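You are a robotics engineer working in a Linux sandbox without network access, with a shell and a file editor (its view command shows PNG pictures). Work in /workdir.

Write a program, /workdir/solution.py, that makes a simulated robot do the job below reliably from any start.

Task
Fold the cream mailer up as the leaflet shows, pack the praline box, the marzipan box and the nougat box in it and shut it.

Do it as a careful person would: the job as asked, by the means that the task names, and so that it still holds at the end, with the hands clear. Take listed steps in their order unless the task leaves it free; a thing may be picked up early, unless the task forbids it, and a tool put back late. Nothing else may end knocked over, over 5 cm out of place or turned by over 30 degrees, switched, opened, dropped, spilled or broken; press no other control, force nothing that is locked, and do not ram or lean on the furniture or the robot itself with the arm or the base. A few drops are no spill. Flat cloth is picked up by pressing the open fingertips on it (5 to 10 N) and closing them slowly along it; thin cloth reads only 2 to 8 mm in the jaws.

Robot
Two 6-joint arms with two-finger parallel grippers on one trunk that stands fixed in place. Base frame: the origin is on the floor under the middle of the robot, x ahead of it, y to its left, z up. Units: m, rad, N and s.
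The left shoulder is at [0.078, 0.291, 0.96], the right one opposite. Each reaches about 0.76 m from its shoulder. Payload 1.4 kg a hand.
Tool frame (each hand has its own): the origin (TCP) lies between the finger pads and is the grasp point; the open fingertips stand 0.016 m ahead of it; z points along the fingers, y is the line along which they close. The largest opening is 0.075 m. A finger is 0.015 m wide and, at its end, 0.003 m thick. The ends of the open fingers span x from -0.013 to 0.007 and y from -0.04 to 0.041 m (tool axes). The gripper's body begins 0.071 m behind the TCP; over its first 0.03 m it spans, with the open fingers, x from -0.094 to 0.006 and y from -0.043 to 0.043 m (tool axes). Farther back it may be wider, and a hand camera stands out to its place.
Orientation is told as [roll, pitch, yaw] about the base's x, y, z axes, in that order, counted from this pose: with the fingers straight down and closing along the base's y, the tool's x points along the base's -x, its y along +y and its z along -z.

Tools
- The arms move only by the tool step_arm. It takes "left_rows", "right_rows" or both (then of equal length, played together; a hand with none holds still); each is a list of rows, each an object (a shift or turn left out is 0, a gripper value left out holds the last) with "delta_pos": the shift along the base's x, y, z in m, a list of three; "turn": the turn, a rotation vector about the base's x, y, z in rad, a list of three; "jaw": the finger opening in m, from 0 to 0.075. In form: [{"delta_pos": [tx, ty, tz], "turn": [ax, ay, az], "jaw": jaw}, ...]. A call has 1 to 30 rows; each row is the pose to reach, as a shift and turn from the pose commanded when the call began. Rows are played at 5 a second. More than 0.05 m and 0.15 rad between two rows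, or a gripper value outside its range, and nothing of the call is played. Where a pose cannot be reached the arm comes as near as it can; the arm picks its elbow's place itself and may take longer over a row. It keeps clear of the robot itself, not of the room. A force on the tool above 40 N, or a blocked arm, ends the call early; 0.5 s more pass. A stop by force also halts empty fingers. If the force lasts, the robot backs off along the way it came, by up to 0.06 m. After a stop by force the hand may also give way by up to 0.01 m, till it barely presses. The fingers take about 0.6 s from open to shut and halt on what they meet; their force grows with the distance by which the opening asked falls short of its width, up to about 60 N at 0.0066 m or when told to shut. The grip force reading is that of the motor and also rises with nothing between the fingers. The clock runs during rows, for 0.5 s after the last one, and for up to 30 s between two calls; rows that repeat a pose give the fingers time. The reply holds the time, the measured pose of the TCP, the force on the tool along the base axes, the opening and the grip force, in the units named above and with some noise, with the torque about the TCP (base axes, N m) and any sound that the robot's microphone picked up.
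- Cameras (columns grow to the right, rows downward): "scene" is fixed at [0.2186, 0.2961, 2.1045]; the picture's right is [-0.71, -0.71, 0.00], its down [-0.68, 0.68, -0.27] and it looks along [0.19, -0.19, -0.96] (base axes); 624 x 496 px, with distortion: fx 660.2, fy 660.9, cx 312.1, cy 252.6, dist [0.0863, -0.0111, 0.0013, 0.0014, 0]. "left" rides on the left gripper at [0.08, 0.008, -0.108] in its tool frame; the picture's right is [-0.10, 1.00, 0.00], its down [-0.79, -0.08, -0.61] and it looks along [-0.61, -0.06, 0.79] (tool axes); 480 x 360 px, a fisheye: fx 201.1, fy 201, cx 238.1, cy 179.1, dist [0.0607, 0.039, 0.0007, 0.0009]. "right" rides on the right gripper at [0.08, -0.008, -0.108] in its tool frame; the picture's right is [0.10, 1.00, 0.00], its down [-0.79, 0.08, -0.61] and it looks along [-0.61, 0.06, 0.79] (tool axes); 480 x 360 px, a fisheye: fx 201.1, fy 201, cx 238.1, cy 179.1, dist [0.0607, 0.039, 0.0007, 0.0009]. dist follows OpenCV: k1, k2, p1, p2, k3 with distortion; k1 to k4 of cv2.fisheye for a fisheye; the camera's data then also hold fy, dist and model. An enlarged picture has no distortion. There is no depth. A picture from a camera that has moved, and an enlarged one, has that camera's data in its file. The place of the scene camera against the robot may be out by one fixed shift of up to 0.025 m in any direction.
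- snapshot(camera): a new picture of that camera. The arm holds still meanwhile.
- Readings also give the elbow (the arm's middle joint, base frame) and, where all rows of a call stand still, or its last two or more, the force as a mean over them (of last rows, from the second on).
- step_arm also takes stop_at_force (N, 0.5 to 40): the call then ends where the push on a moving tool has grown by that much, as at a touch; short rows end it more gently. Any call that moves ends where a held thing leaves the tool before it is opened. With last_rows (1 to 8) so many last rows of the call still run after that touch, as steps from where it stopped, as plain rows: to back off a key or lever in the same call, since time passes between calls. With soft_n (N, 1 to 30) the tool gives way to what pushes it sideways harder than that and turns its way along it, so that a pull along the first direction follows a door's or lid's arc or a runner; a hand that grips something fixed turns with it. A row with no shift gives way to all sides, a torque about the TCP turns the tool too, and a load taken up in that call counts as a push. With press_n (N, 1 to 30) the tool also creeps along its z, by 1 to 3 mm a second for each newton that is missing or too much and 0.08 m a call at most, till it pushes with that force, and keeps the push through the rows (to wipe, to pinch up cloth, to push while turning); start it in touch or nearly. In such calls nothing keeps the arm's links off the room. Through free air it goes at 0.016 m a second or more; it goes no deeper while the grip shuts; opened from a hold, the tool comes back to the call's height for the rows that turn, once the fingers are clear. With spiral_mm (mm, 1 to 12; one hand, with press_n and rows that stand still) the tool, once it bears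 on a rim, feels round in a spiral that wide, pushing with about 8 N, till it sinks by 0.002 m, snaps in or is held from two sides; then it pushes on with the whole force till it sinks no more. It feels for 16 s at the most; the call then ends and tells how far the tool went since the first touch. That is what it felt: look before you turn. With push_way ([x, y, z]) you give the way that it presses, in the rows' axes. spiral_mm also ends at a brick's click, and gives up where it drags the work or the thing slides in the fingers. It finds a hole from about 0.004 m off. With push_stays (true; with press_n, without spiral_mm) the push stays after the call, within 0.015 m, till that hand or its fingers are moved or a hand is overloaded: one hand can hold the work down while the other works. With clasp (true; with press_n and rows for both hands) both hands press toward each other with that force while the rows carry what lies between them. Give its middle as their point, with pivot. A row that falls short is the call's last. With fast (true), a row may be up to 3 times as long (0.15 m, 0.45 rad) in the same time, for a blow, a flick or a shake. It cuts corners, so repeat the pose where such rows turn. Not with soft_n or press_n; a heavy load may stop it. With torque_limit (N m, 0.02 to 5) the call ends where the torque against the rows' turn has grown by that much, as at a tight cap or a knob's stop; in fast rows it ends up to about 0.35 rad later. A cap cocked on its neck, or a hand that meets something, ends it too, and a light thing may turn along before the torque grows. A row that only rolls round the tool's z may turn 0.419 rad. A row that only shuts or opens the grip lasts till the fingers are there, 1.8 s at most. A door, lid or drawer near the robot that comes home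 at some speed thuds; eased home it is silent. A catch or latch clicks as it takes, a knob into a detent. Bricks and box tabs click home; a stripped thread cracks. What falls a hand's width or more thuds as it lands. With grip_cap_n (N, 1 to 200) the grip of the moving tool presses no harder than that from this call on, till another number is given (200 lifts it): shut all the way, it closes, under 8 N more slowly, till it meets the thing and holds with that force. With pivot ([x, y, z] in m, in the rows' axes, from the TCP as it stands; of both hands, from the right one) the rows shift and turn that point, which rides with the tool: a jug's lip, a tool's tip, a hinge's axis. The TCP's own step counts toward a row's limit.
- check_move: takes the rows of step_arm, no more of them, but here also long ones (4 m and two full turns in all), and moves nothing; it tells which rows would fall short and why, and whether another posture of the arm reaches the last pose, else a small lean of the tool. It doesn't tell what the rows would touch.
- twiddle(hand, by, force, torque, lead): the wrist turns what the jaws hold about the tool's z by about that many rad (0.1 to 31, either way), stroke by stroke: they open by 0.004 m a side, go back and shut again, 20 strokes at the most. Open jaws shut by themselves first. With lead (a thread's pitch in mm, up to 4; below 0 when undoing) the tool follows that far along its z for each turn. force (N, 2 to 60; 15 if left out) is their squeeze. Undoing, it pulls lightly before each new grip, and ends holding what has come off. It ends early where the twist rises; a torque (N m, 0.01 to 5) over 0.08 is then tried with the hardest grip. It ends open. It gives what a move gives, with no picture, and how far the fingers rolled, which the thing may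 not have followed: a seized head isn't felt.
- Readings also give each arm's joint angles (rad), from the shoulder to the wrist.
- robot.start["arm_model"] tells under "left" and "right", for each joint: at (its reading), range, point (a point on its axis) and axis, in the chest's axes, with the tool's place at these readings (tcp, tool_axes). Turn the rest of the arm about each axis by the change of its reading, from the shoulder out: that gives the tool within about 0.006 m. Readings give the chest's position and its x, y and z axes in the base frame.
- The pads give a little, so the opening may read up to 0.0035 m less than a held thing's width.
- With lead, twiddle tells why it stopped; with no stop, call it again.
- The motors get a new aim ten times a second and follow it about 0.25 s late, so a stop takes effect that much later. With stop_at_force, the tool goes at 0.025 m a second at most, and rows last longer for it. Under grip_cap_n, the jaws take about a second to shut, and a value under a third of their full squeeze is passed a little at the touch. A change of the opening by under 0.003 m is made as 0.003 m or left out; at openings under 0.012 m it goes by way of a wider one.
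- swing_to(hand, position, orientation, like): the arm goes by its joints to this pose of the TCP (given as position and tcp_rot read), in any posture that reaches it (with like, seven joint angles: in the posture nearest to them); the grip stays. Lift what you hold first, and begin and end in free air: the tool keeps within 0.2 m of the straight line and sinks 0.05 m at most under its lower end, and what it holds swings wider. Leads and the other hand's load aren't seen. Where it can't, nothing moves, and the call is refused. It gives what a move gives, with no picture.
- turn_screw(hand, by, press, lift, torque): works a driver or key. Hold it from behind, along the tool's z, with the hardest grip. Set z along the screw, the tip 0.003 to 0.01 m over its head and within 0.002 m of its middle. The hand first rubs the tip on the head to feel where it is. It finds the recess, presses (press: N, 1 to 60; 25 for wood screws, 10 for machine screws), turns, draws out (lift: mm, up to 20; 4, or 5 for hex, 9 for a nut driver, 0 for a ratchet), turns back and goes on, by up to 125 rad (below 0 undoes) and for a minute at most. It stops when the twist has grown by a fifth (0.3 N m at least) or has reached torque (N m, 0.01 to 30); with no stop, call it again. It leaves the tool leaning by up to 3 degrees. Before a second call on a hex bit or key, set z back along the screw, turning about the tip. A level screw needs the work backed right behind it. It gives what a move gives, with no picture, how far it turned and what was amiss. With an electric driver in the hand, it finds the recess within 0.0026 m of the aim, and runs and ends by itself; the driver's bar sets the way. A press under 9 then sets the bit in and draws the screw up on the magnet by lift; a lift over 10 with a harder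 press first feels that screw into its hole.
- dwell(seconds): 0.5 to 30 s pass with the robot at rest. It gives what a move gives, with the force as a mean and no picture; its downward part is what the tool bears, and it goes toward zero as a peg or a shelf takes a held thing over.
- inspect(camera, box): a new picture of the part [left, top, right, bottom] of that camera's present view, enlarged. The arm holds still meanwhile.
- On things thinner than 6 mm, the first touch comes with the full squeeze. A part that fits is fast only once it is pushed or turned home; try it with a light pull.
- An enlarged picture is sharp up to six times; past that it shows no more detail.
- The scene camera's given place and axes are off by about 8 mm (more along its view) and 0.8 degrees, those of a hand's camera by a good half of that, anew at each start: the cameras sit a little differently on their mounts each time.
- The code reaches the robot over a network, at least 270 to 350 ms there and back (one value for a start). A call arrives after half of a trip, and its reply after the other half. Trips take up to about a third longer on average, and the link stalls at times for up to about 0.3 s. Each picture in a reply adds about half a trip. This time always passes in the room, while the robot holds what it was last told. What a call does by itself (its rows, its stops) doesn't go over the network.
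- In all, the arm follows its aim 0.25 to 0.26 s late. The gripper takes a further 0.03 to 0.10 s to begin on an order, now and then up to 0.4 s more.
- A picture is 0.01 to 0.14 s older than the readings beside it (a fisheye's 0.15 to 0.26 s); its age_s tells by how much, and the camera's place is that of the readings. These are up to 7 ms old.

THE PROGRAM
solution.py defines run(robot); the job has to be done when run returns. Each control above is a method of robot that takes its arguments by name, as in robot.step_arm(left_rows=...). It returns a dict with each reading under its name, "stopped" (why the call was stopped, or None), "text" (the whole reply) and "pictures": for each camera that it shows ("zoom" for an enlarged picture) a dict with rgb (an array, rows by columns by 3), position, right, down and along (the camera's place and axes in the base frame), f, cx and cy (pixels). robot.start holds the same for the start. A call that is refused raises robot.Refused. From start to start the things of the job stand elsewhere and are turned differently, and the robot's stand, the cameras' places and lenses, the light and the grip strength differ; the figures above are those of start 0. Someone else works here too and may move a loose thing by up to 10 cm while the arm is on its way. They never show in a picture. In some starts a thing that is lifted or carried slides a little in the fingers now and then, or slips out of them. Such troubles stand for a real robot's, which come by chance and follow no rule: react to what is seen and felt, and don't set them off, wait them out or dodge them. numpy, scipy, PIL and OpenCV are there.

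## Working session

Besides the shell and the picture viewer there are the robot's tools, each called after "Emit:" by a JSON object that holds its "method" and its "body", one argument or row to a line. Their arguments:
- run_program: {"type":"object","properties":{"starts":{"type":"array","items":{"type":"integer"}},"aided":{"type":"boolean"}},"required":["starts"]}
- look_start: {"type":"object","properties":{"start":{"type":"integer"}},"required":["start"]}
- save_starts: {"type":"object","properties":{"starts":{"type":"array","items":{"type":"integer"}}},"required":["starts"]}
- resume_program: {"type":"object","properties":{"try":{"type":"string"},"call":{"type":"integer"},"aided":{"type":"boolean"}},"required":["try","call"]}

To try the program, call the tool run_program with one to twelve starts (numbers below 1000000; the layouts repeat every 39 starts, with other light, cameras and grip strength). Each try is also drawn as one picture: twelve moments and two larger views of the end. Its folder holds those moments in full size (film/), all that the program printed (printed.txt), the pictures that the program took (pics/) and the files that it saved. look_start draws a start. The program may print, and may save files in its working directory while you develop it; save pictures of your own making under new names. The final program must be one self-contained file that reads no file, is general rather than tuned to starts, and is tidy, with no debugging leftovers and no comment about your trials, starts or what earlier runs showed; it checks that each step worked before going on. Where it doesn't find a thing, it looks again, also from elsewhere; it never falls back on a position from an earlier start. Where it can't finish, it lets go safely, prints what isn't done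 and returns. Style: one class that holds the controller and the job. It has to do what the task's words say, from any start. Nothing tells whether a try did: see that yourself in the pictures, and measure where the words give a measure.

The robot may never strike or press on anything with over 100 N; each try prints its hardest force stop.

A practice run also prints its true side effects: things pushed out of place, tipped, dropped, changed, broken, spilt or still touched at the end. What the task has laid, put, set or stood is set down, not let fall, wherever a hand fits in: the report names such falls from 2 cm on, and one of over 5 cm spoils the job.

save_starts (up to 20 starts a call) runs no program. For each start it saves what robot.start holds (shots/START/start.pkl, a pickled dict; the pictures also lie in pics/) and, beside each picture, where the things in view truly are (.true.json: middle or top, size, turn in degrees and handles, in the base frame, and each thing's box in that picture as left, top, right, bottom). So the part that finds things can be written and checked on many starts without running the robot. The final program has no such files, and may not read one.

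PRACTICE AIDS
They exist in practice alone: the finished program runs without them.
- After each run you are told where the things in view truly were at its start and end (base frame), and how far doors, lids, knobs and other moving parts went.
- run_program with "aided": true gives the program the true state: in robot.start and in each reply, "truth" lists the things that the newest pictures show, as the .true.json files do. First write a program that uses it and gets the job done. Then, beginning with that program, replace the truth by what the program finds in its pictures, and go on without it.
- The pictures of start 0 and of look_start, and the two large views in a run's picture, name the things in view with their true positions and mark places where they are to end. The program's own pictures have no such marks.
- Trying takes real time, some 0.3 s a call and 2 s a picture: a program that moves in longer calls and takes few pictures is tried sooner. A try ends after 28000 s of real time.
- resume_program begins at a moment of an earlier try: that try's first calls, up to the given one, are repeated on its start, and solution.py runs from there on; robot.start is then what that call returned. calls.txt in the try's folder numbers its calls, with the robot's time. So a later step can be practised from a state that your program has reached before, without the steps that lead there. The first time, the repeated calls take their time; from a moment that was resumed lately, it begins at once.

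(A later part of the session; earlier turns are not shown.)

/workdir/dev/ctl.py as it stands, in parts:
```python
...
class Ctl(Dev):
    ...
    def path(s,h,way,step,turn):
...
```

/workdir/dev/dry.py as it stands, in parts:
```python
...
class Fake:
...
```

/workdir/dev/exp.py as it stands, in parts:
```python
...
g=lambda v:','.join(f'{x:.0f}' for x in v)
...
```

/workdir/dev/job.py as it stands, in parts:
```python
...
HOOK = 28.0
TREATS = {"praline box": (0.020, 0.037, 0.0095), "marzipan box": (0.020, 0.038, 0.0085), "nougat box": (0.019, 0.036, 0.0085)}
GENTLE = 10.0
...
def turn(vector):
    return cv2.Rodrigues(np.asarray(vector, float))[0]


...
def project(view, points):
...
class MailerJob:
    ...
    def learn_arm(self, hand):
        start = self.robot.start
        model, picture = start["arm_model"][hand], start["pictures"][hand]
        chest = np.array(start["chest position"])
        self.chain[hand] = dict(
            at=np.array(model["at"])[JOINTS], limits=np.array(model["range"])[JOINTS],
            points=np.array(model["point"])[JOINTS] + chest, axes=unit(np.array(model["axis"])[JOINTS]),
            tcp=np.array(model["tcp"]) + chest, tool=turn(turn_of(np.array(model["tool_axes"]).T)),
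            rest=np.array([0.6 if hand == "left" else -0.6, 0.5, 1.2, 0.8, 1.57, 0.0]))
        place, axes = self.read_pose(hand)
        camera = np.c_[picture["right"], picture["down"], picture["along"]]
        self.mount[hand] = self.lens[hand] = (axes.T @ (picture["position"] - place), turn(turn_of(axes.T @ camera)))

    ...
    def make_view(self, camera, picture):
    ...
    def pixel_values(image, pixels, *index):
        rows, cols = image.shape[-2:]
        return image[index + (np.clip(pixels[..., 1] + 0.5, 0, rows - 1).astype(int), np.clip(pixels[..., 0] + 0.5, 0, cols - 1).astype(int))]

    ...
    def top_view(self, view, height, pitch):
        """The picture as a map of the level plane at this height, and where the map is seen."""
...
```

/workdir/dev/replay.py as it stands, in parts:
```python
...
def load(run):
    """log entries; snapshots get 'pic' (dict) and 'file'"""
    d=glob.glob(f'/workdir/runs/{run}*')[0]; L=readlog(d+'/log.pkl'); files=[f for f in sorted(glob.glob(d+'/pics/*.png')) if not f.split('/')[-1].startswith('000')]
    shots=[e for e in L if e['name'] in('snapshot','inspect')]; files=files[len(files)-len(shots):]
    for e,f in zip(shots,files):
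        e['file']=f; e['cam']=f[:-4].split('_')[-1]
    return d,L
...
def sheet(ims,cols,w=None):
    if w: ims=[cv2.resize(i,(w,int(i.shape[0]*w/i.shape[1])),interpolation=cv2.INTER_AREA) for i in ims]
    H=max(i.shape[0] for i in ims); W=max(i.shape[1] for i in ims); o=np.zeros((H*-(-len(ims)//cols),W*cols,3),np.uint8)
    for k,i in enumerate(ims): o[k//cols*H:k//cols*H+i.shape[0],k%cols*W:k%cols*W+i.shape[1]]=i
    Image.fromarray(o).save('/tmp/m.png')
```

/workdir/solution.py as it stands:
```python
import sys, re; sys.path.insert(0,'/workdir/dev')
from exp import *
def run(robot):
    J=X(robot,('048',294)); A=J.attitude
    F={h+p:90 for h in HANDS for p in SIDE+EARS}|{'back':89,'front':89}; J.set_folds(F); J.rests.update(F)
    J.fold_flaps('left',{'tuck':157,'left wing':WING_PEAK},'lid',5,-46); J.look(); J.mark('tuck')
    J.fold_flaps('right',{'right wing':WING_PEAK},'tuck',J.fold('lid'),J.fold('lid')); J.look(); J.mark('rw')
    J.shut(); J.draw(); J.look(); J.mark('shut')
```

```bash
cd /workdir; cat dev/replay.py; cat dev/vtest.py; cat dev/feas.py; cat dev/log.py; ls shots/3 shots/3/pics; cat dev/layouts.py
```

```text
import sys,json; sys.path.insert(0,'/workdir/dev')
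from exp import *
from PIL import Image
def load(run):
    """log entries; snapshots get 'pic' (dict) and 'file'"""
    d=glob.glob(f'/workdir/runs/{run}*')[0]; L=readlog(d+'/log.pkl'); files=[f for f in sorted(glob.glob(d+'/pics/*.png')) if not f.split('/')[-1].startswith('000')]
    shots=[e for e in L if e['name'] in('snapshot','inspect')]; files=files[len(files)-len(shots):]
    for e,f in zip(shots,files):
        e['file']=f; e['cam']=f[:-4].split('_')[-1]
    return d,L
def picture(e):
    p=json.load(open(e['file'][:-4]+'.json')); p['rgb']=np.array(Image.open(e['file']).convert('RGB')); return p
def job_at(d,e,cls=MailerJob):
    J=cls.__new__(cls); J.__dict__.update(e['all'] if 'all' in e else pickle.load(open(sorted(glob.glob(d+'/*.pkl')+glob.glob('/workdir/runs/*_'+d.split('_')[-1]+'/*.pkl'),key=lambda f:'log.pkl' in f)[0],'rb')))
    J.state=e['state'].copy(); J.lens=e['lens']; J.last=e['last']; J.reading=e['reading']; J.T=e['T']; J.blocks=J.blocks if isinstance(J.blocks,dict) else {}
    if e['cov'] is not None: J.cov=e['cov'].astype(float)
    return J
def overlay(J,v,scale=2,box=None,title='',state=None,extra=()):
    im=cv2.resize(v['rgb'],None,fx=scale,fy=scale,interpolation=cv2.INTER_CUBIC); rots,shifts=J.frames(state)
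    pts=J.edges_in_sight(v,J.state if state is None else state)[1]
    if 'free' in v: im=np.uint8(im*(.6+.4*cv2.resize(v['free'],im.shape[1::-1]))[...,None])
    def dot(P,c):
        for x,y in (project(v,P)+.5)*scale-.5:
            if 0<=x<im.shape[1] and 0<=y<im.shape[0]: cv2.circle(im,(int(x*16),int(y*16)),14,c,-1,cv2.LINE_AA,4)
    dot(pts,(255,0,0))
    if v.get('hand'):
        h=v['hand']; R=v['axes']@J.lens[h][1].T; p=v['place']-R@J.lens[h][0]; w=v['jaw']*500
        F=np.array([(6.5,s*(w+np.interp(z,(-40,-11,16),(18.6,6.6,1.9))),z) for s in(1,-1) for z in range(16,-41,-4)])/1000; dot(p+F@R.T,(0,255,0))
    for P,c in extra: dot(P,c)
    if box: im=im[box[1]*scale:box[3]*scale,box[0]*scale:box[2]*scale]
    im=np.ascontiguousarray(im); cv2.putText(im,title,(4,14),0,.5,(255,255,0),1,cv2.LINE_AA); return im
def sheet(ims,cols,w=None):
    if w: ims=[cv2.resize(i,(w,int(i.shape[0]*w/i.shape[1])),interpolation=cv2.INTER_AREA) for i in ims]
    H=max(i.shape[0] for i in ims); W=max(i.shape[1] for i in ims); o=np.zeros((H*-(-len(ims)//cols),W*cols,3),np.uint8)
    for k,i in enumerate(ims): o[k//cols*H:k//cols*H+i.shape[0],k%cols*W:k%cols*W+i.shape[1]]=i
    Image.fromarray(o).save('/tmp/m.png')
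import sys; sys.path.insert(0,'/workdir/dev')
from replay import *
import time
def cases(runs):
    for run in runs:
        d,L=load(run); S=[e for e in L if e['name']=='snapshot' and e['cam'] in HANDS]; i=0
        while i<len(S):
            n=2 if i+1<len(S) and S[i+1]['call']==S[i]['call']+1 else 1
            yield run,d,S[i:i+n]; i+=n
def truth_state(J,T):
    st=J.state.copy(); m=T['cream mailer']; st[PLACE]=*m['centre'][:2],np.radians(m['yaw'])
    for n,t in T.items():
        if 'now' in t: st[FOLD.start+NAMES.index(jobname(n))]=np.radians(t['now'])
    return st
if __name__=='__main__':
    rng=np.random.default_rng(0); ims=[]; show=sys.argv[2].split(',') if len(sys.argv)>2 else []
    for run,d,es in cases(sys.argv[1].split(',')):
        e=es[-1]; J=job_at(d,e); T=e['T']
        if T['cream mailer']['tilt']: continue
        ts=truth_state(J,T); J.state=ts.copy(); cov=J.cov.copy(); J.cov[PLACE.start:]=0; J.cov[:,PLACE.start:]=0
        ang=np.degrees(ts[FOLD]); sd={n:(8 if abs(a)>5 and not any(p in n for p in SIDE) else 1) for n,a in zip(NAMES[1:],ang[1:])}
        for h in HANDS:
            if J.fold(h+' outer')>80: sd.update({h+p:1 for p in EARS}|{'front':1,'back':1})
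        sd['floor']=.01; J.loosen(8,4,sd); J.state[PLACE.start:]+=rng.normal(size=3+len(NAMES))*np.sqrt(np.diag(J.cov))[PLACE.start:]
        V=[J.make_view(x['cam'],picture(x)) for x in es]; t=time.time(); fit=J.track(V,start=J.search(V)); err=J.state-ts; sdv=np.degrees(np.sqrt(np.diag(J.cov)))
        print(run,e['call'],''.join(x['cam'][0] for x in es),f'{time.time()-t:.1f}s fit {fit:.2f} place',g(err[PLACE]*[1000,1000,57.3]),' '.join(f'{short(n)}{ang[k]:.0f}{np.degrees(err[FOLD][k]):+.0f}'+('?' if sdv[FOLD][k]>3 else '') for k,n in enumerate(NAMES) if sd[n]>1))
        if str(e['call']) in show: ims+=[overlay(J,v,2,title=f"{run}/{e['call']}") for v in V]
    if ims: sheet(ims,2,760)
import sys; sys.path.insert(0,'/workdir/dev')
import dry
from dry import *
def fresh(cx,cy,yaw=-90):
    J=MailerJob(Fake(pickle.load(open('/workdir/shots/4/start.pkl','rb')))); J.state[PLACE]=cx,cy,np.radians(yaw); return J
def joints(J,h,aims):
    lim=J.chain[h]['limits']; wide=lim.copy(); wide[3]=-4,4; wide[5]=-5,5; wide[4]=0.11,3.03; J.chain[h]['limits']=wide
    q=J.chain[h]['rest']; axes=None; Q=[]
    for a in aims:
        axes=a.get('axes',axes); p=a['point']-axes@a['at']
        for guess in (q,J.chain[h]['rest'],J.chain[h]['rest']+[0,0,0,-1,0,1.5],J.chain[h]['rest']+[0,0,0,0,0,-1.5]):
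            r,miss=J.inverse(h,p,axes,guess); r[[3,5]]=(r[[3,5]]+np.pi)%(2*np.pi)-np.pi
            if miss<1e-3: break
        q=r; Q.append(np.r_[np.degrees(q),miss*1000])
    J.chain[h]['limits']=lim; return np.array(Q)
def margin(J,h,aims):
    Q=joints(J,h,aims); lim=np.degrees(J.chain[h]['limits']); d=np.minimum(Q[:,:6]-lim[:,0],lim[:,1]-Q[:,:6]); d[:,2]-=9; d[Q[:,6]>1,2]=-Q[Q[:,6]>1,6]
    i,j=np.unravel_index(d.argmin(),d.shape); low=xm=1e9; axes=None
    for a in aims:
        axes=a.get('axes',axes); p=a['point']-axes@a['at']; C=cloud(a.get('jaw',0.003)*1000); W=p+C@axes.T; low=min(low,(W[C[:,2]<-.006,2].min()-TABLE)*1000); xm=min(xm,W[:,0].min())
    return f'{d.min():.0f}(j{j}@{i}) t{low:.0f} x{xm:.2f}'
import sys; sys.path.insert(0,'/workdir/dev')
from replay import *
# usage: log.py run first last [pics]
d,L=load(sys.argv[1]); a,b=int(sys.argv[2]),int(sys.argv[3]); ims=[]; hands=[h for h in HANDS if h[0] in (sys.argv[4] if len(sys.argv)>4 else 'lr')]
for e in L:
    if not a<=e['call']<=b: continue
    J=job_at(d,e,X); J.fresh=set(e['T'])
    if e['name']=='step_arm':
        J.reading=dict(J.reading,**e['reply']); o=''
        for h in hands:
            p,R=J.pose(h); q=J.read_joints(h); qs=J.inverse(h,*e['sent'][h],q)[0]; at=e['last'][h]['at']; pd,Rd=J.true_pose(h,e['last'][h]['q'])
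            Lv=J.leverage(h,dict(q=q,at=at)); F=np.linalg.lstsq(Lv[:,:3]/np.sqrt(STIFFNESS)[:,None],(qs-q)*np.sqrt(STIFFNESS),rcond=None)[0]@J.basis()
            o+=f" {h[0]}={g(J.local(p+R@at))} aim={g(J.local(pd+Rd@at))} F={F.round(1)} w={J.reading[h+'_width']*1000:.0f}"
        print(e['call'],o,J.truth())
    elif e['name']=='snapshot' and e['cam'] in HANDS:
        v=J.make_view(e['cam'],picture(e)); ims.append(overlay(J,v,2,title=str(e['call'])))
    elif e['name']=='inspect': ims.append(np.ascontiguousarray(picture(e)['rgb'])); cv2.putText(ims[-1],str(e['call']),(4,14),0,.5,(255,255,0),1,cv2.LINE_AA)
if ims: sheet(ims,min(3,len(ims)),560)
shots/3:
pics
start.pkl

shots/3/pics:
000_left.json
000_left.png
000_left.true.json
000_right.json
000_right.png
000_right.true.json
000_scene.json
000_scene.png
000_scene.true.json
import sys; sys.path.insert(0,'/workdir/dev')
from lib import *
import glob, pickle
names={}
L={}
for s in range(39):
    T={}
    for f in glob.glob(f'/workdir/shots/{s}/pics/*.true.json'):
        d=json.load(open(f))
        for t in (d if isinstance(d,list) else d.get('things',d)): T[t['name']]=t; names[t['name']]=names.get(t['name'],0)+1
    L[s]=T
pickle.dump(L,open('/workdir/dev/layouts.pkl','wb'))
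print(names)
tiles=[]
for s in range(39):
    c=loadpic(f'/workdir/shots/{s}/pics/000_scene.png')
    xs=np.linspace(1.0,0.05,190); ys=np.linspace(0.7,-0.6,260)
    X,Y=np.meshgrid(xs,ys,indexing='ij'); P=np.c_[X.ravel(),Y.ravel(),np.full(X.size,0.72)]
    u=project(c,P).astype(np.float32); u[(P-c['position'])@c['along']<0.3*np.linalg.norm(P-c['position'],axis=1)]=-9
    im=cv2.remap(cv2.GaussianBlur(c['rgb'],(0,0),0.8),u.reshape(190,260,2),None,cv2.INTER_LINEAR)
    for x in (0.2,0.4,0.6,0.8):
        for y in (-0.4,-0.2,0,0.2,0.4): cv2.circle(im,(int((0.7-y)*200),int((1-x)*200)),1,(0,255,255),-1)
    cv2.putText(im,str(s),(3,14),0,0.5,(255,255,0),1); tiles.append(im)
tiles.append(tiles[0]*0)
cv2.imwrite('/tmp/lay1.png',np.vstack([np.hstack(tiles[i:i+5]) for i in range(0,20,5)])[:,:,::-1])
cv2.imwrite('/tmp/lay2.png',np.vstack([np.hstack(tiles[i:i+5]) for i in range(20,40,5)])[:,:,::-1])
```

```bash
cd /workdir; cat > /tmp/s1.py <<'E'
import sys; sys.path.insert(0,'/workdir/dev')
from replay import *
ims=[]
for s in (0,2,7,22,30):
    st=pickle.load(open(f'shots/{s}/start.pkl','rb'))
    for c in ('scene','left','right'):
        im=np.ascontiguousarray(st['pictures'][c]['rgb']); im=cv2.resize(im,(480,360)); cv2.putText(im,f'{s} {c}',(4,14),0,.5,(255,255,0),1); ims.append(im)
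sheet(ims,3,420)
L=pickle.load(open('dev/layouts.pkl','rb'))
print(L[0].keys())
for s in range(39):
    st=pickle.load(open(f'shots/{s}/start.pkl','rb')); m=L[s]['cream mailer']; b=L[s].get('marzipan box'); lf=[t for n,t in L[s].items() if 'leaf' in n]
    print(s,g(np.array(m['centre'][:2])*1000),round(m['yaw']),'| board',b and (g(np.array(b['centre'][:2])*1000),round(b['yaw'])),'| leaf',[(g(np.array(t['centre'])*1000),round(t['yaw'])) for t in lf],'| L',g(np.array(st['left_position'])*1000),'R',g(np.array(st['right_position'])*1000))
E
python3 /tmp/s1.py
```

```text
dict_keys(['cream mailer', 'praline box', 'cream mailer inside', 'marzipan box', 'nougat box', 'cream mailer right front ear', 'cream mailer front wall', 'cream mailer right outer wall', 'cream mailer right wall top', 'cream mailer right inner wall', 'cream mailer left front ear', 'cream mailer right back ear', 'cream mailer left outer wall', 'cream mailer back wall', 'cream mailer left wall top', 'treats board'])
0 488,235 -97 | board ('532,-196', 34) | leaf [] | L 290,166,1013 R 335,-514,954
1 374,106 -78 | board ('397,-261', 157) | leaf [] | L 321,97,969 R 334,-210,986
2 453,248 -25 | board ('422,-95', -41) | leaf [] | L 345,194,934 R 361,-473,932
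3 276,195 -80 | board ('313,-181', 131) | leaf [] | L 364,157,933 R 357,-166,933
4 373,62 -87 | board ('424,-307', 49) | leaf [] | L 274,24,965 R 294,-263,955
5 335,194 140 | board ('329,-240', 115) | leaf [] | L 315,107,934 R 367,-237,933
6 441,96 -92 | board ('618,-249', 122) | leaf [] | L 257,91,1007 R 293,-562,936
7 475,51 22 | board ('469,-250', -146) | leaf [] | L 262,76,990 R 338,-203,934
8 441,87 -48 | board ('505,-228', -156) | leaf [] | L 322,85,935 R 388,-226,933
9 355,99 -40 | board ('358,-289', 133) | leaf [] | L 273,27,935 R 317,-235,975
10 426,111 -84 | board ('470,-255', -39) | leaf [] | L 326,66,933 R 235,-493,984
11 437,210 -94 | board ('477,-199', -16) | leaf [] | L 306,133,953 R 372,-130,933
12 421,167 -84 | board ('607,-161', -102) | leaf [] | L 314,111,994 R 264,-460,1003
13 336,145 -99 | board ('399,-249', 59) | leaf [] | L 326,71,934 R 317,-234,932
14 388,213 -70 | board ('410,-149', -150) | leaf [] | L 336,210,958 R 274,-445,980
15 381,242 -18 | board ('476,-100', -138) | leaf [] | L 320,235,1025 R 360,-475,934
16 434,56 -74 | board ('588,-275', -43) | leaf [] | L 324,80,934 R 275,-575,933
17 322,81 -73 | board ('472,-257', 91) | leaf [] | L 272,37,934 R 344,-196,934
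18 487,182 -52 | board ('442,-256', 59) | leaf [] | L 320,93,934 R 301,-145,992
19 438,0 -62 | board ('528,-335', 108) | leaf [] | L 270,48,954 R 239,-599,934
20 410,233 -14 | board ('448,-173', 113) | leaf [] | L 331,216,959 R 273,-448,973
21 377,48 -16 | board ('518,-248', 121) | leaf [] | L 271,46,998 R 327,-221,1007
22 361,277 -42 | board ('430,-107', -90) | leaf [] | L 302,254,1016 R 291,-415,996
23 426,114 -80 | board ('448,-231', -20) | leaf [] | L 317,103,954 R 343,-189,953
24 495,314 42 | board ('492,-174', -143) | leaf [] | L 341,204,974 R 284,-433,1008
25 428,168 -36 | board ('463,-248', -62) | leaf [] | L 307,136,1010 R 249,-481,994
26 320,248 -82 | board ('408,-258', -169) | leaf [] | L 360,165,934 R 263,-467,976
27 398,166 -59 | board ('468,-169', -6) | leaf [] | L 366,148,933 R 299,-148,963
28 397,241 -155 | board ('372,-138', -177) | leaf [] | L 352,177,934 R 320,-90,959
29 382,129 -100 | board ('564,-129', 164) | leaf [] | L 307,134,965 R 347,-188,932
30 438,148 -67 | board ('500,-182', -9) | leaf [] | L 371,132,933 R 259,-472,1010
31 488,106 -31 | board ('483,-191', 130) | leaf [] | L 369,145,935 R 248,-481,1015
32 403,35 24 | board ('551,-301', -39) | leaf [] | L 272,30,935 R 355,-303,933
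33 393,125 39 | board ('498,-302', -61) | leaf [] | L 325,74,935 R 378,-301,933
34 485,151 -119 | board ('483,-249', 90) | leaf [] | L 325,75,933 R 280,-182,1003
35 361,108 -117 | board ('484,-278', -63) | leaf [] | L 269,41,988 R 394,-262,932
36 385,82 -69 | board ('521,-207', 4) | leaf [] | L 266,58,980 R 350,-180,953
37 431,91 -72 | board ('417,-261', -21) | leaf [] | L 270,37,978 R 351,-281,932
38 401,219 -77 | board ('475,-146', -122) | leaf [] | L 360,161,932 R 345,-501,934
```

View /tmp/m.png

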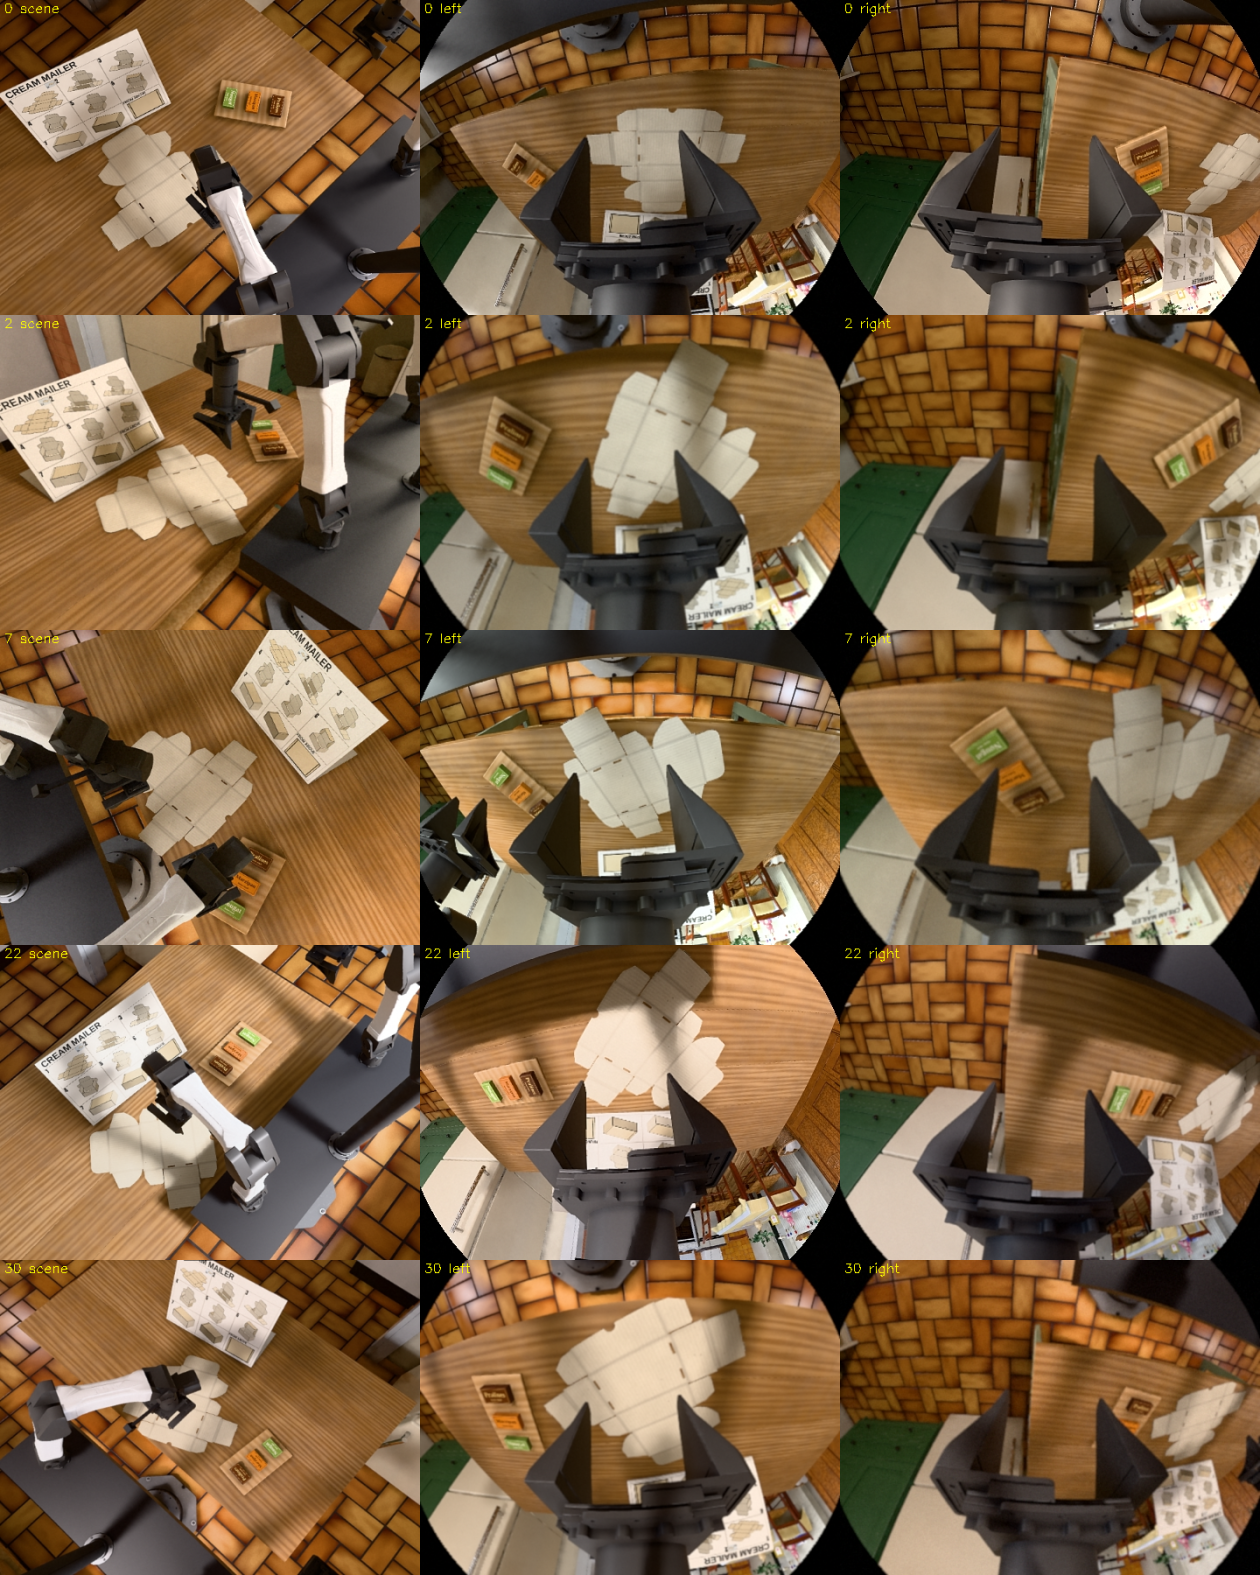

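```bash
cd /workdir
cat > /tmp/s2.py <<'E'
import sys; sys.path.insert(0,'/workdir/dev')
from replay import *
from dry import Fake
ims=[]
for s in (2,7,13,22,24,30):
    st=pickle.load(open(f'shots/{s}/start.pkl','rb')); J=MailerJob(Fake(st)); row=[]
    for c in ('left','right'):
        v=J.make_view(c,st['pictures'][c]); col,seen,P=J.top_view(v,TABLE,.004); seen&=J.pixel_values(v['free'],project(v,P))>0
        pale=np.log((col[...,2]+6)/(col[...,0]+6)); f=lambda a:np.ascontiguousarray(np.rot90(a)[:,::-1])
        ims+=[f(np.uint8(col*seen[...,None])),f(cv2.applyColorMap(np.uint8(np.clip((pale+2)/2.2,0,1)*255*seen),cv2.COLORMAP_TURBO)[...,::-1])]
sheet(ims,4,380)
E
python3 /tmp/s2.py
```

```text
(no output)
```

View /tmp/m.png

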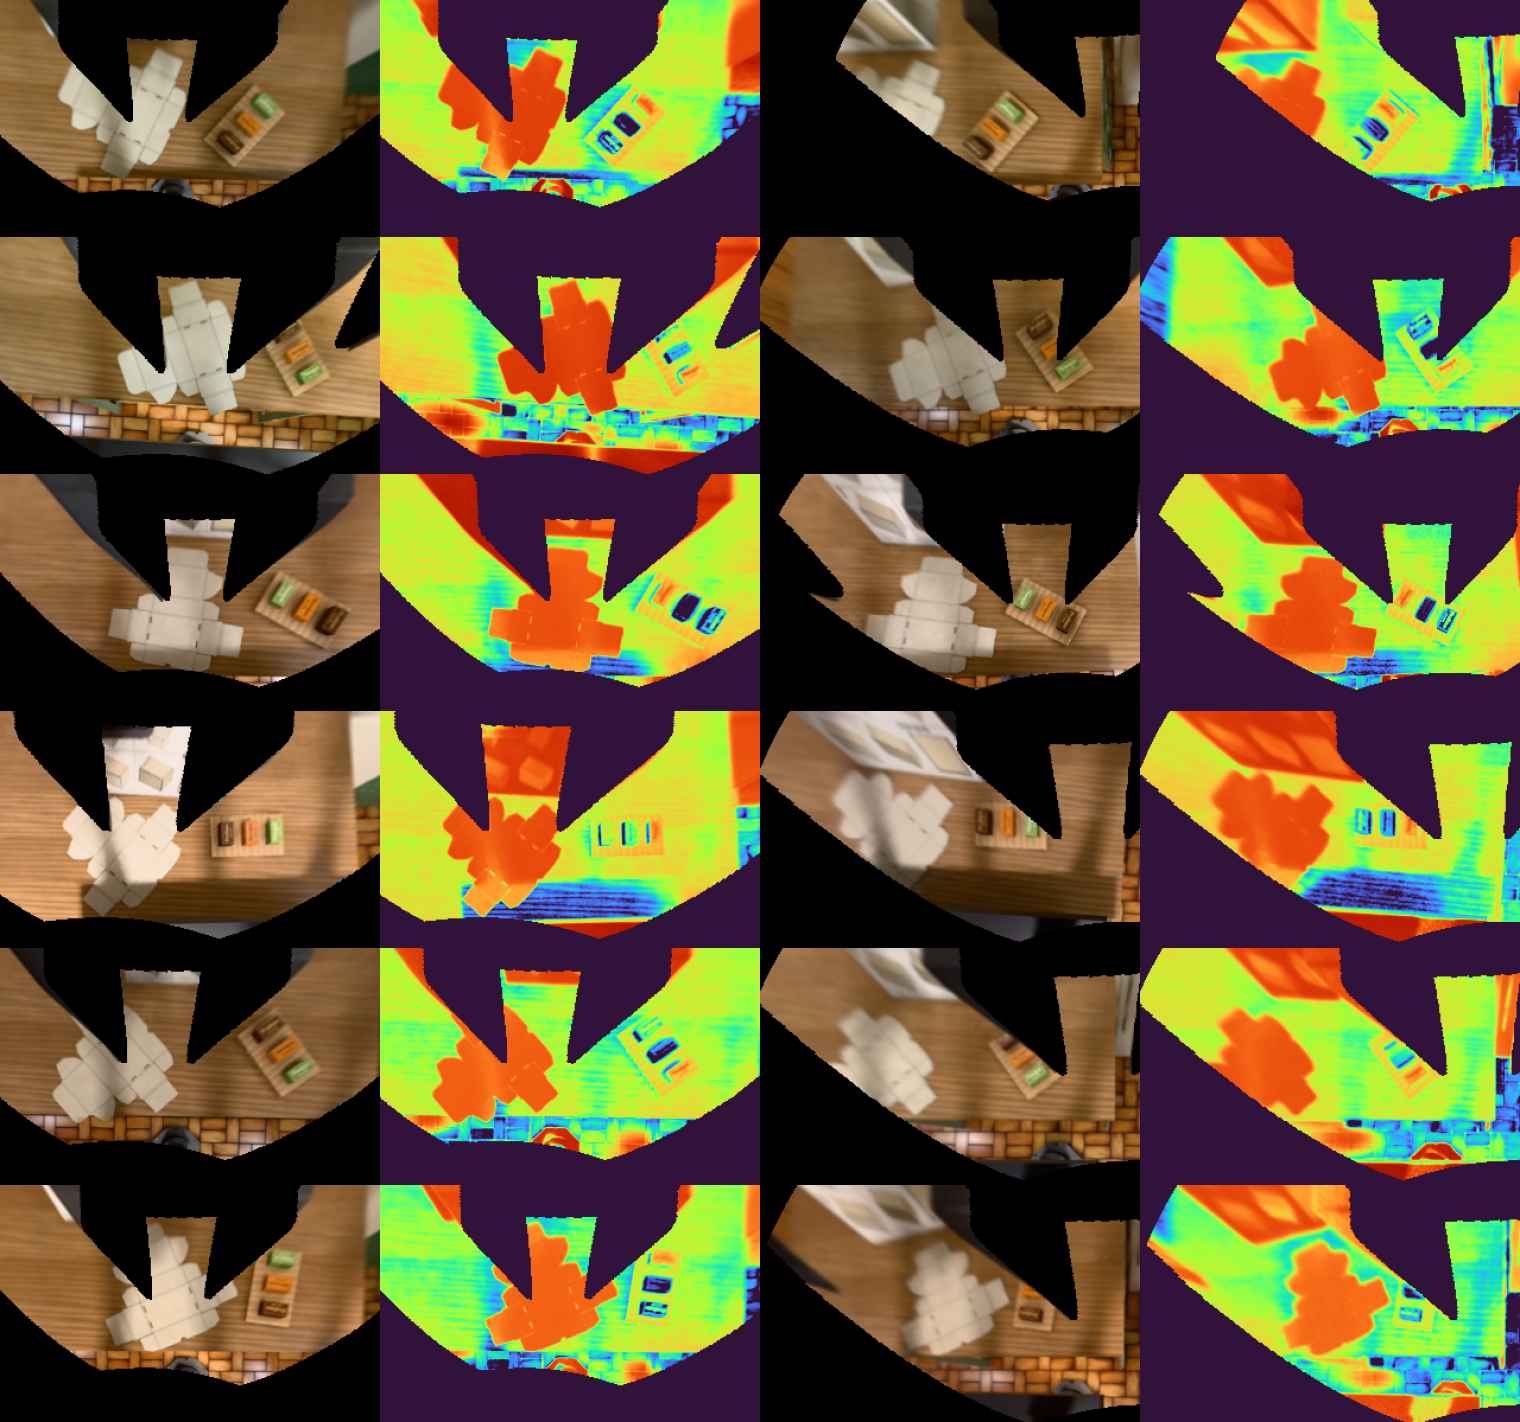

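```bash
cd /workdir; cat > /tmp/s3.py <<'E'
import sys; sys.path.insert(0,'/workdir/dev')
from replay import *
from dry import Fake
ims=[]
for s in range(0,39,2):
    st=pickle.load(open(f'shots/{s}/start.pkl','rb'))
    T=json.load(open(f'shots/{s}/pics/000_right.true.json')); T=T if isinstance(T,list) else T.get('things',T); T={t['name']:t for t in T}
    if s==4: print(T.get('marzipan box'),T.get('treats board'))
    B=[T[n]['box'] for n in TREATS if n in T and 'box' in T[n]]
    if len(B)<2: continue
    B=np.array(B); c=(B[:,:2].min(0)+B[:,2:].max(0))/2; x,y=np.clip(c-70,0,(340,220)).astype(int)
    ims.append(cv2.resize(st['pictures']['right']['rgb'][y:y+140,x:x+140],(280,280),interpolation=cv2.INTER_CUBIC))
sheet(ims,5)
E
python3 /tmp/s3.py
```

```text
{'name': 'marzipan box', 'centre': [0.424, -0.307, 0.738], 'size': [0.04, 0.076, 0.017], 'yaw': 49.0, 'tilt': 0, 'foot_top_z': [0.73, 0.747], 'box': [189, 140, 230, 179]} {'name': 'treats board', 'centre': [0.424, -0.307, 0.725], 'size': [0.24, 0.14, 0.01], 'yaw': 49.0, 'tilt': 0, 'foot_top_z': [0.72, 0.73], 'box': [144, 91, 274, 204]}
```

View /tmp/m.png

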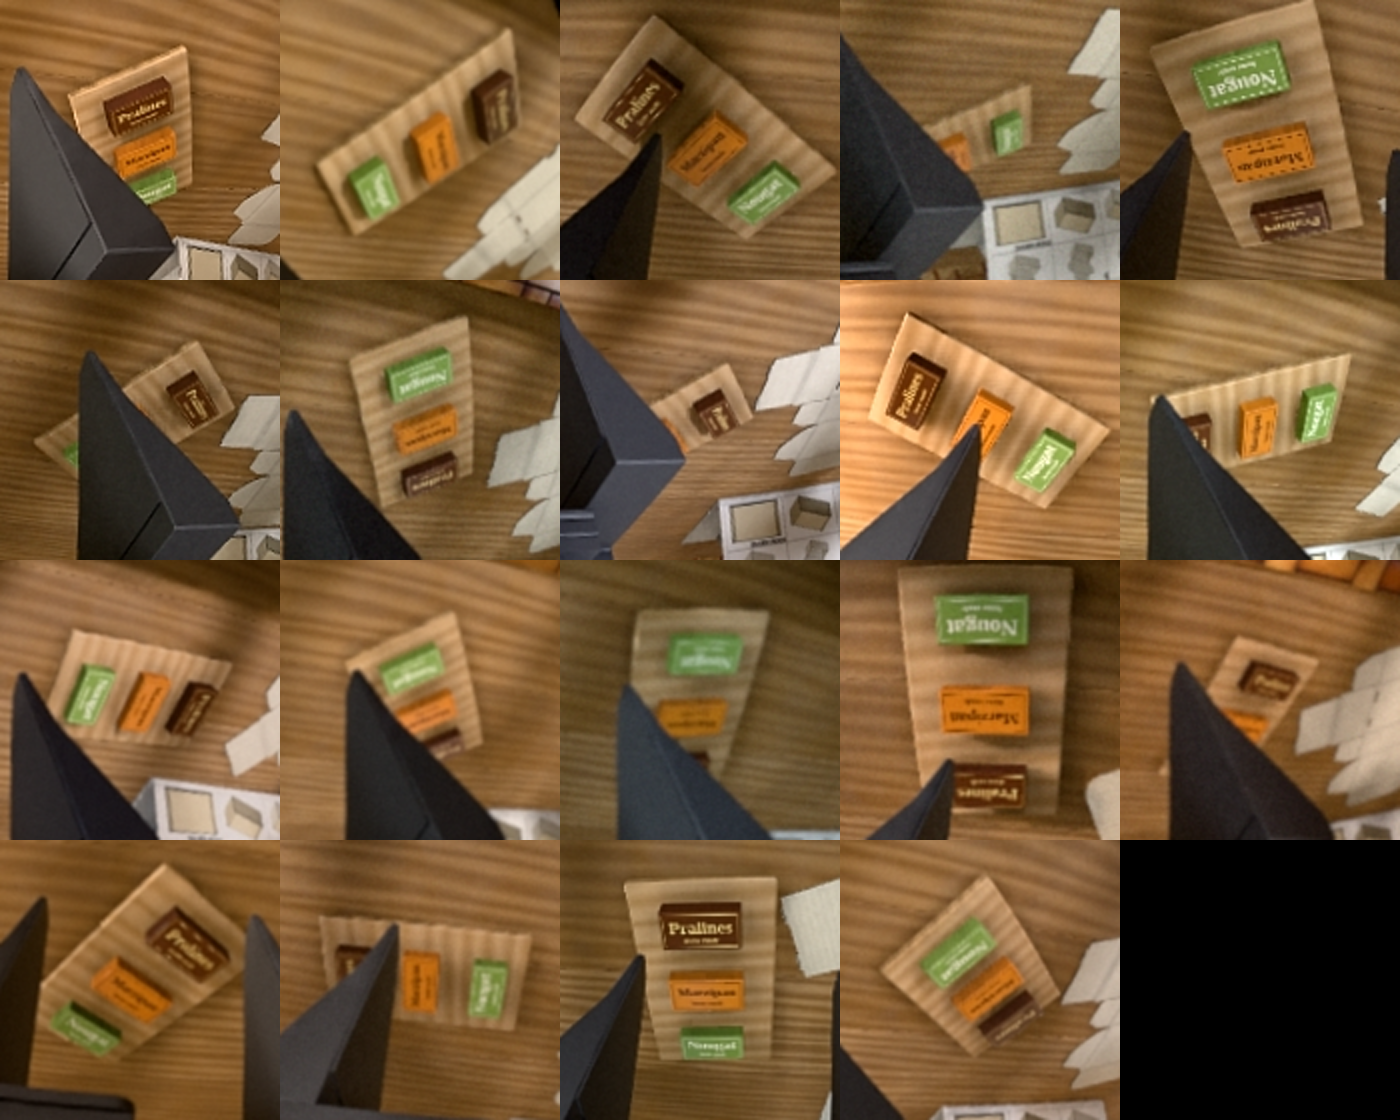

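```bash
cd /workdir; cat > /tmp/s4.py <<'E'
import sys; sys.path.insert(0,'/workdir/dev')
from replay import *
from dry import Fake
np.set_printoptions(precision=2)
D={n:[] for n in list(TREATS)+['card']}; S={n:set() for n in list(TREATS)+['treats board']}; off=[]
for s in range(39):
    st=pickle.load(open(f'shots/{s}/start.pkl','rb')); J=MailerJob(Fake(st))
    for cam in HANDS:
        T=json.load(open(f'shots/{s}/pics/000_{cam}.true.json')); T=T if isinstance(T,list) else T.get('things',T); T={t['name']:t for t in T}
        v=J.make_view(cam,st['pictures'][cam]); col,seen,P=J.top_view(v,TABLE,.004); seen&=(J.pixel_values(v['free'],project(v,P))>0)&(P[...,0]>.3)&(P[...,1]>-.4)
        L=np.log(col+12); pale=L[...,2]-L[...,0]; w=seen&(pale<np.percentile(pale[seen],60)); ref=np.median(L[w],0)
        f=lambda c:np.array([c[0],c[1]-c[0],c[2]-c[0]])
        D['card'].append(f(np.median(L[seen&(pale>np.percentile(pale[seen],90))],0)-ref))
        for n in S:
            if n in T: S[n].add(tuple(T[n]['size']))
        if 'treats board' in T and cam=='right':
            b=T['treats board']; off.append([np.r_[(np.array(T[n]['centre'])-b['centre'])@turn(UP*np.radians(b['yaw']))*1000,T[n]['yaw']-b['yaw']][[0,1,3]] if n in T else [np.nan]*3 for n in TREATS])
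        for n in TREATS:
            if n in T and 'box' in T[n]:
                l,t,r,b=T[n]['box']; c=np.array([(l+r)/2,(t+b)/2]); h=int(min(r-l,b-t)*.3)+1; x,y=c.astype(int)
                if h>3 and 0<x-h and x+h<480 and y-h>0 and y+h<360 and v['free'][y-h:y+h,x-h:x+h].all(): D[n].append(f(np.median(np.log(v['smooth'][y-h:y+h,x-h:x+h]+12).reshape(-1,3),0)-ref))
for n,d in D.items(): print(n,len(d),np.percentile(d,[3,50,97],axis=0).T.tolist().__repr__()[:0],*np.percentile(d,[3,50,97],axis=0).T)
print(S); print(np.nanmin(off,0),np.nanmax(off,0))
E
python3 /tmp/s4.py
```

```text
praline box 59  [-0.46 -0.24 -0.09] [-0.19 -0.1  -0.04] [-0.6  -0.27  0.06]
marzipan box 61  [0.09 0.27 0.39] [-0.23 -0.19 -0.11] [-1.22 -0.86 -0.38]
nougat box 61  [-0.19  0.03  0.11] [0.24 0.4  0.45] [0.17 0.35 0.47]
card 78  [-0.74  0.35  0.43] [0.22 0.25 0.28] [0.55 0.64 0.79]
{'praline box': {(0.04, 0.074, 0.019)}, 'marzipan box': {(0.04, 0.076, 0.017)}, 'nougat box': {(0.038, 0.072, 0.017)}, 'treats board': {(0.24, 0.14, 0.01)}}
[[-78.29  -0.75   0.  ]
 [  0.     0.     0.  ]
 [ 77.83  -1.36   0.  ]] [[-77.16   1.19   0.  ]
 [  0.     0.     0.  ]
 [ 78.89   1.     0.  ]]
```

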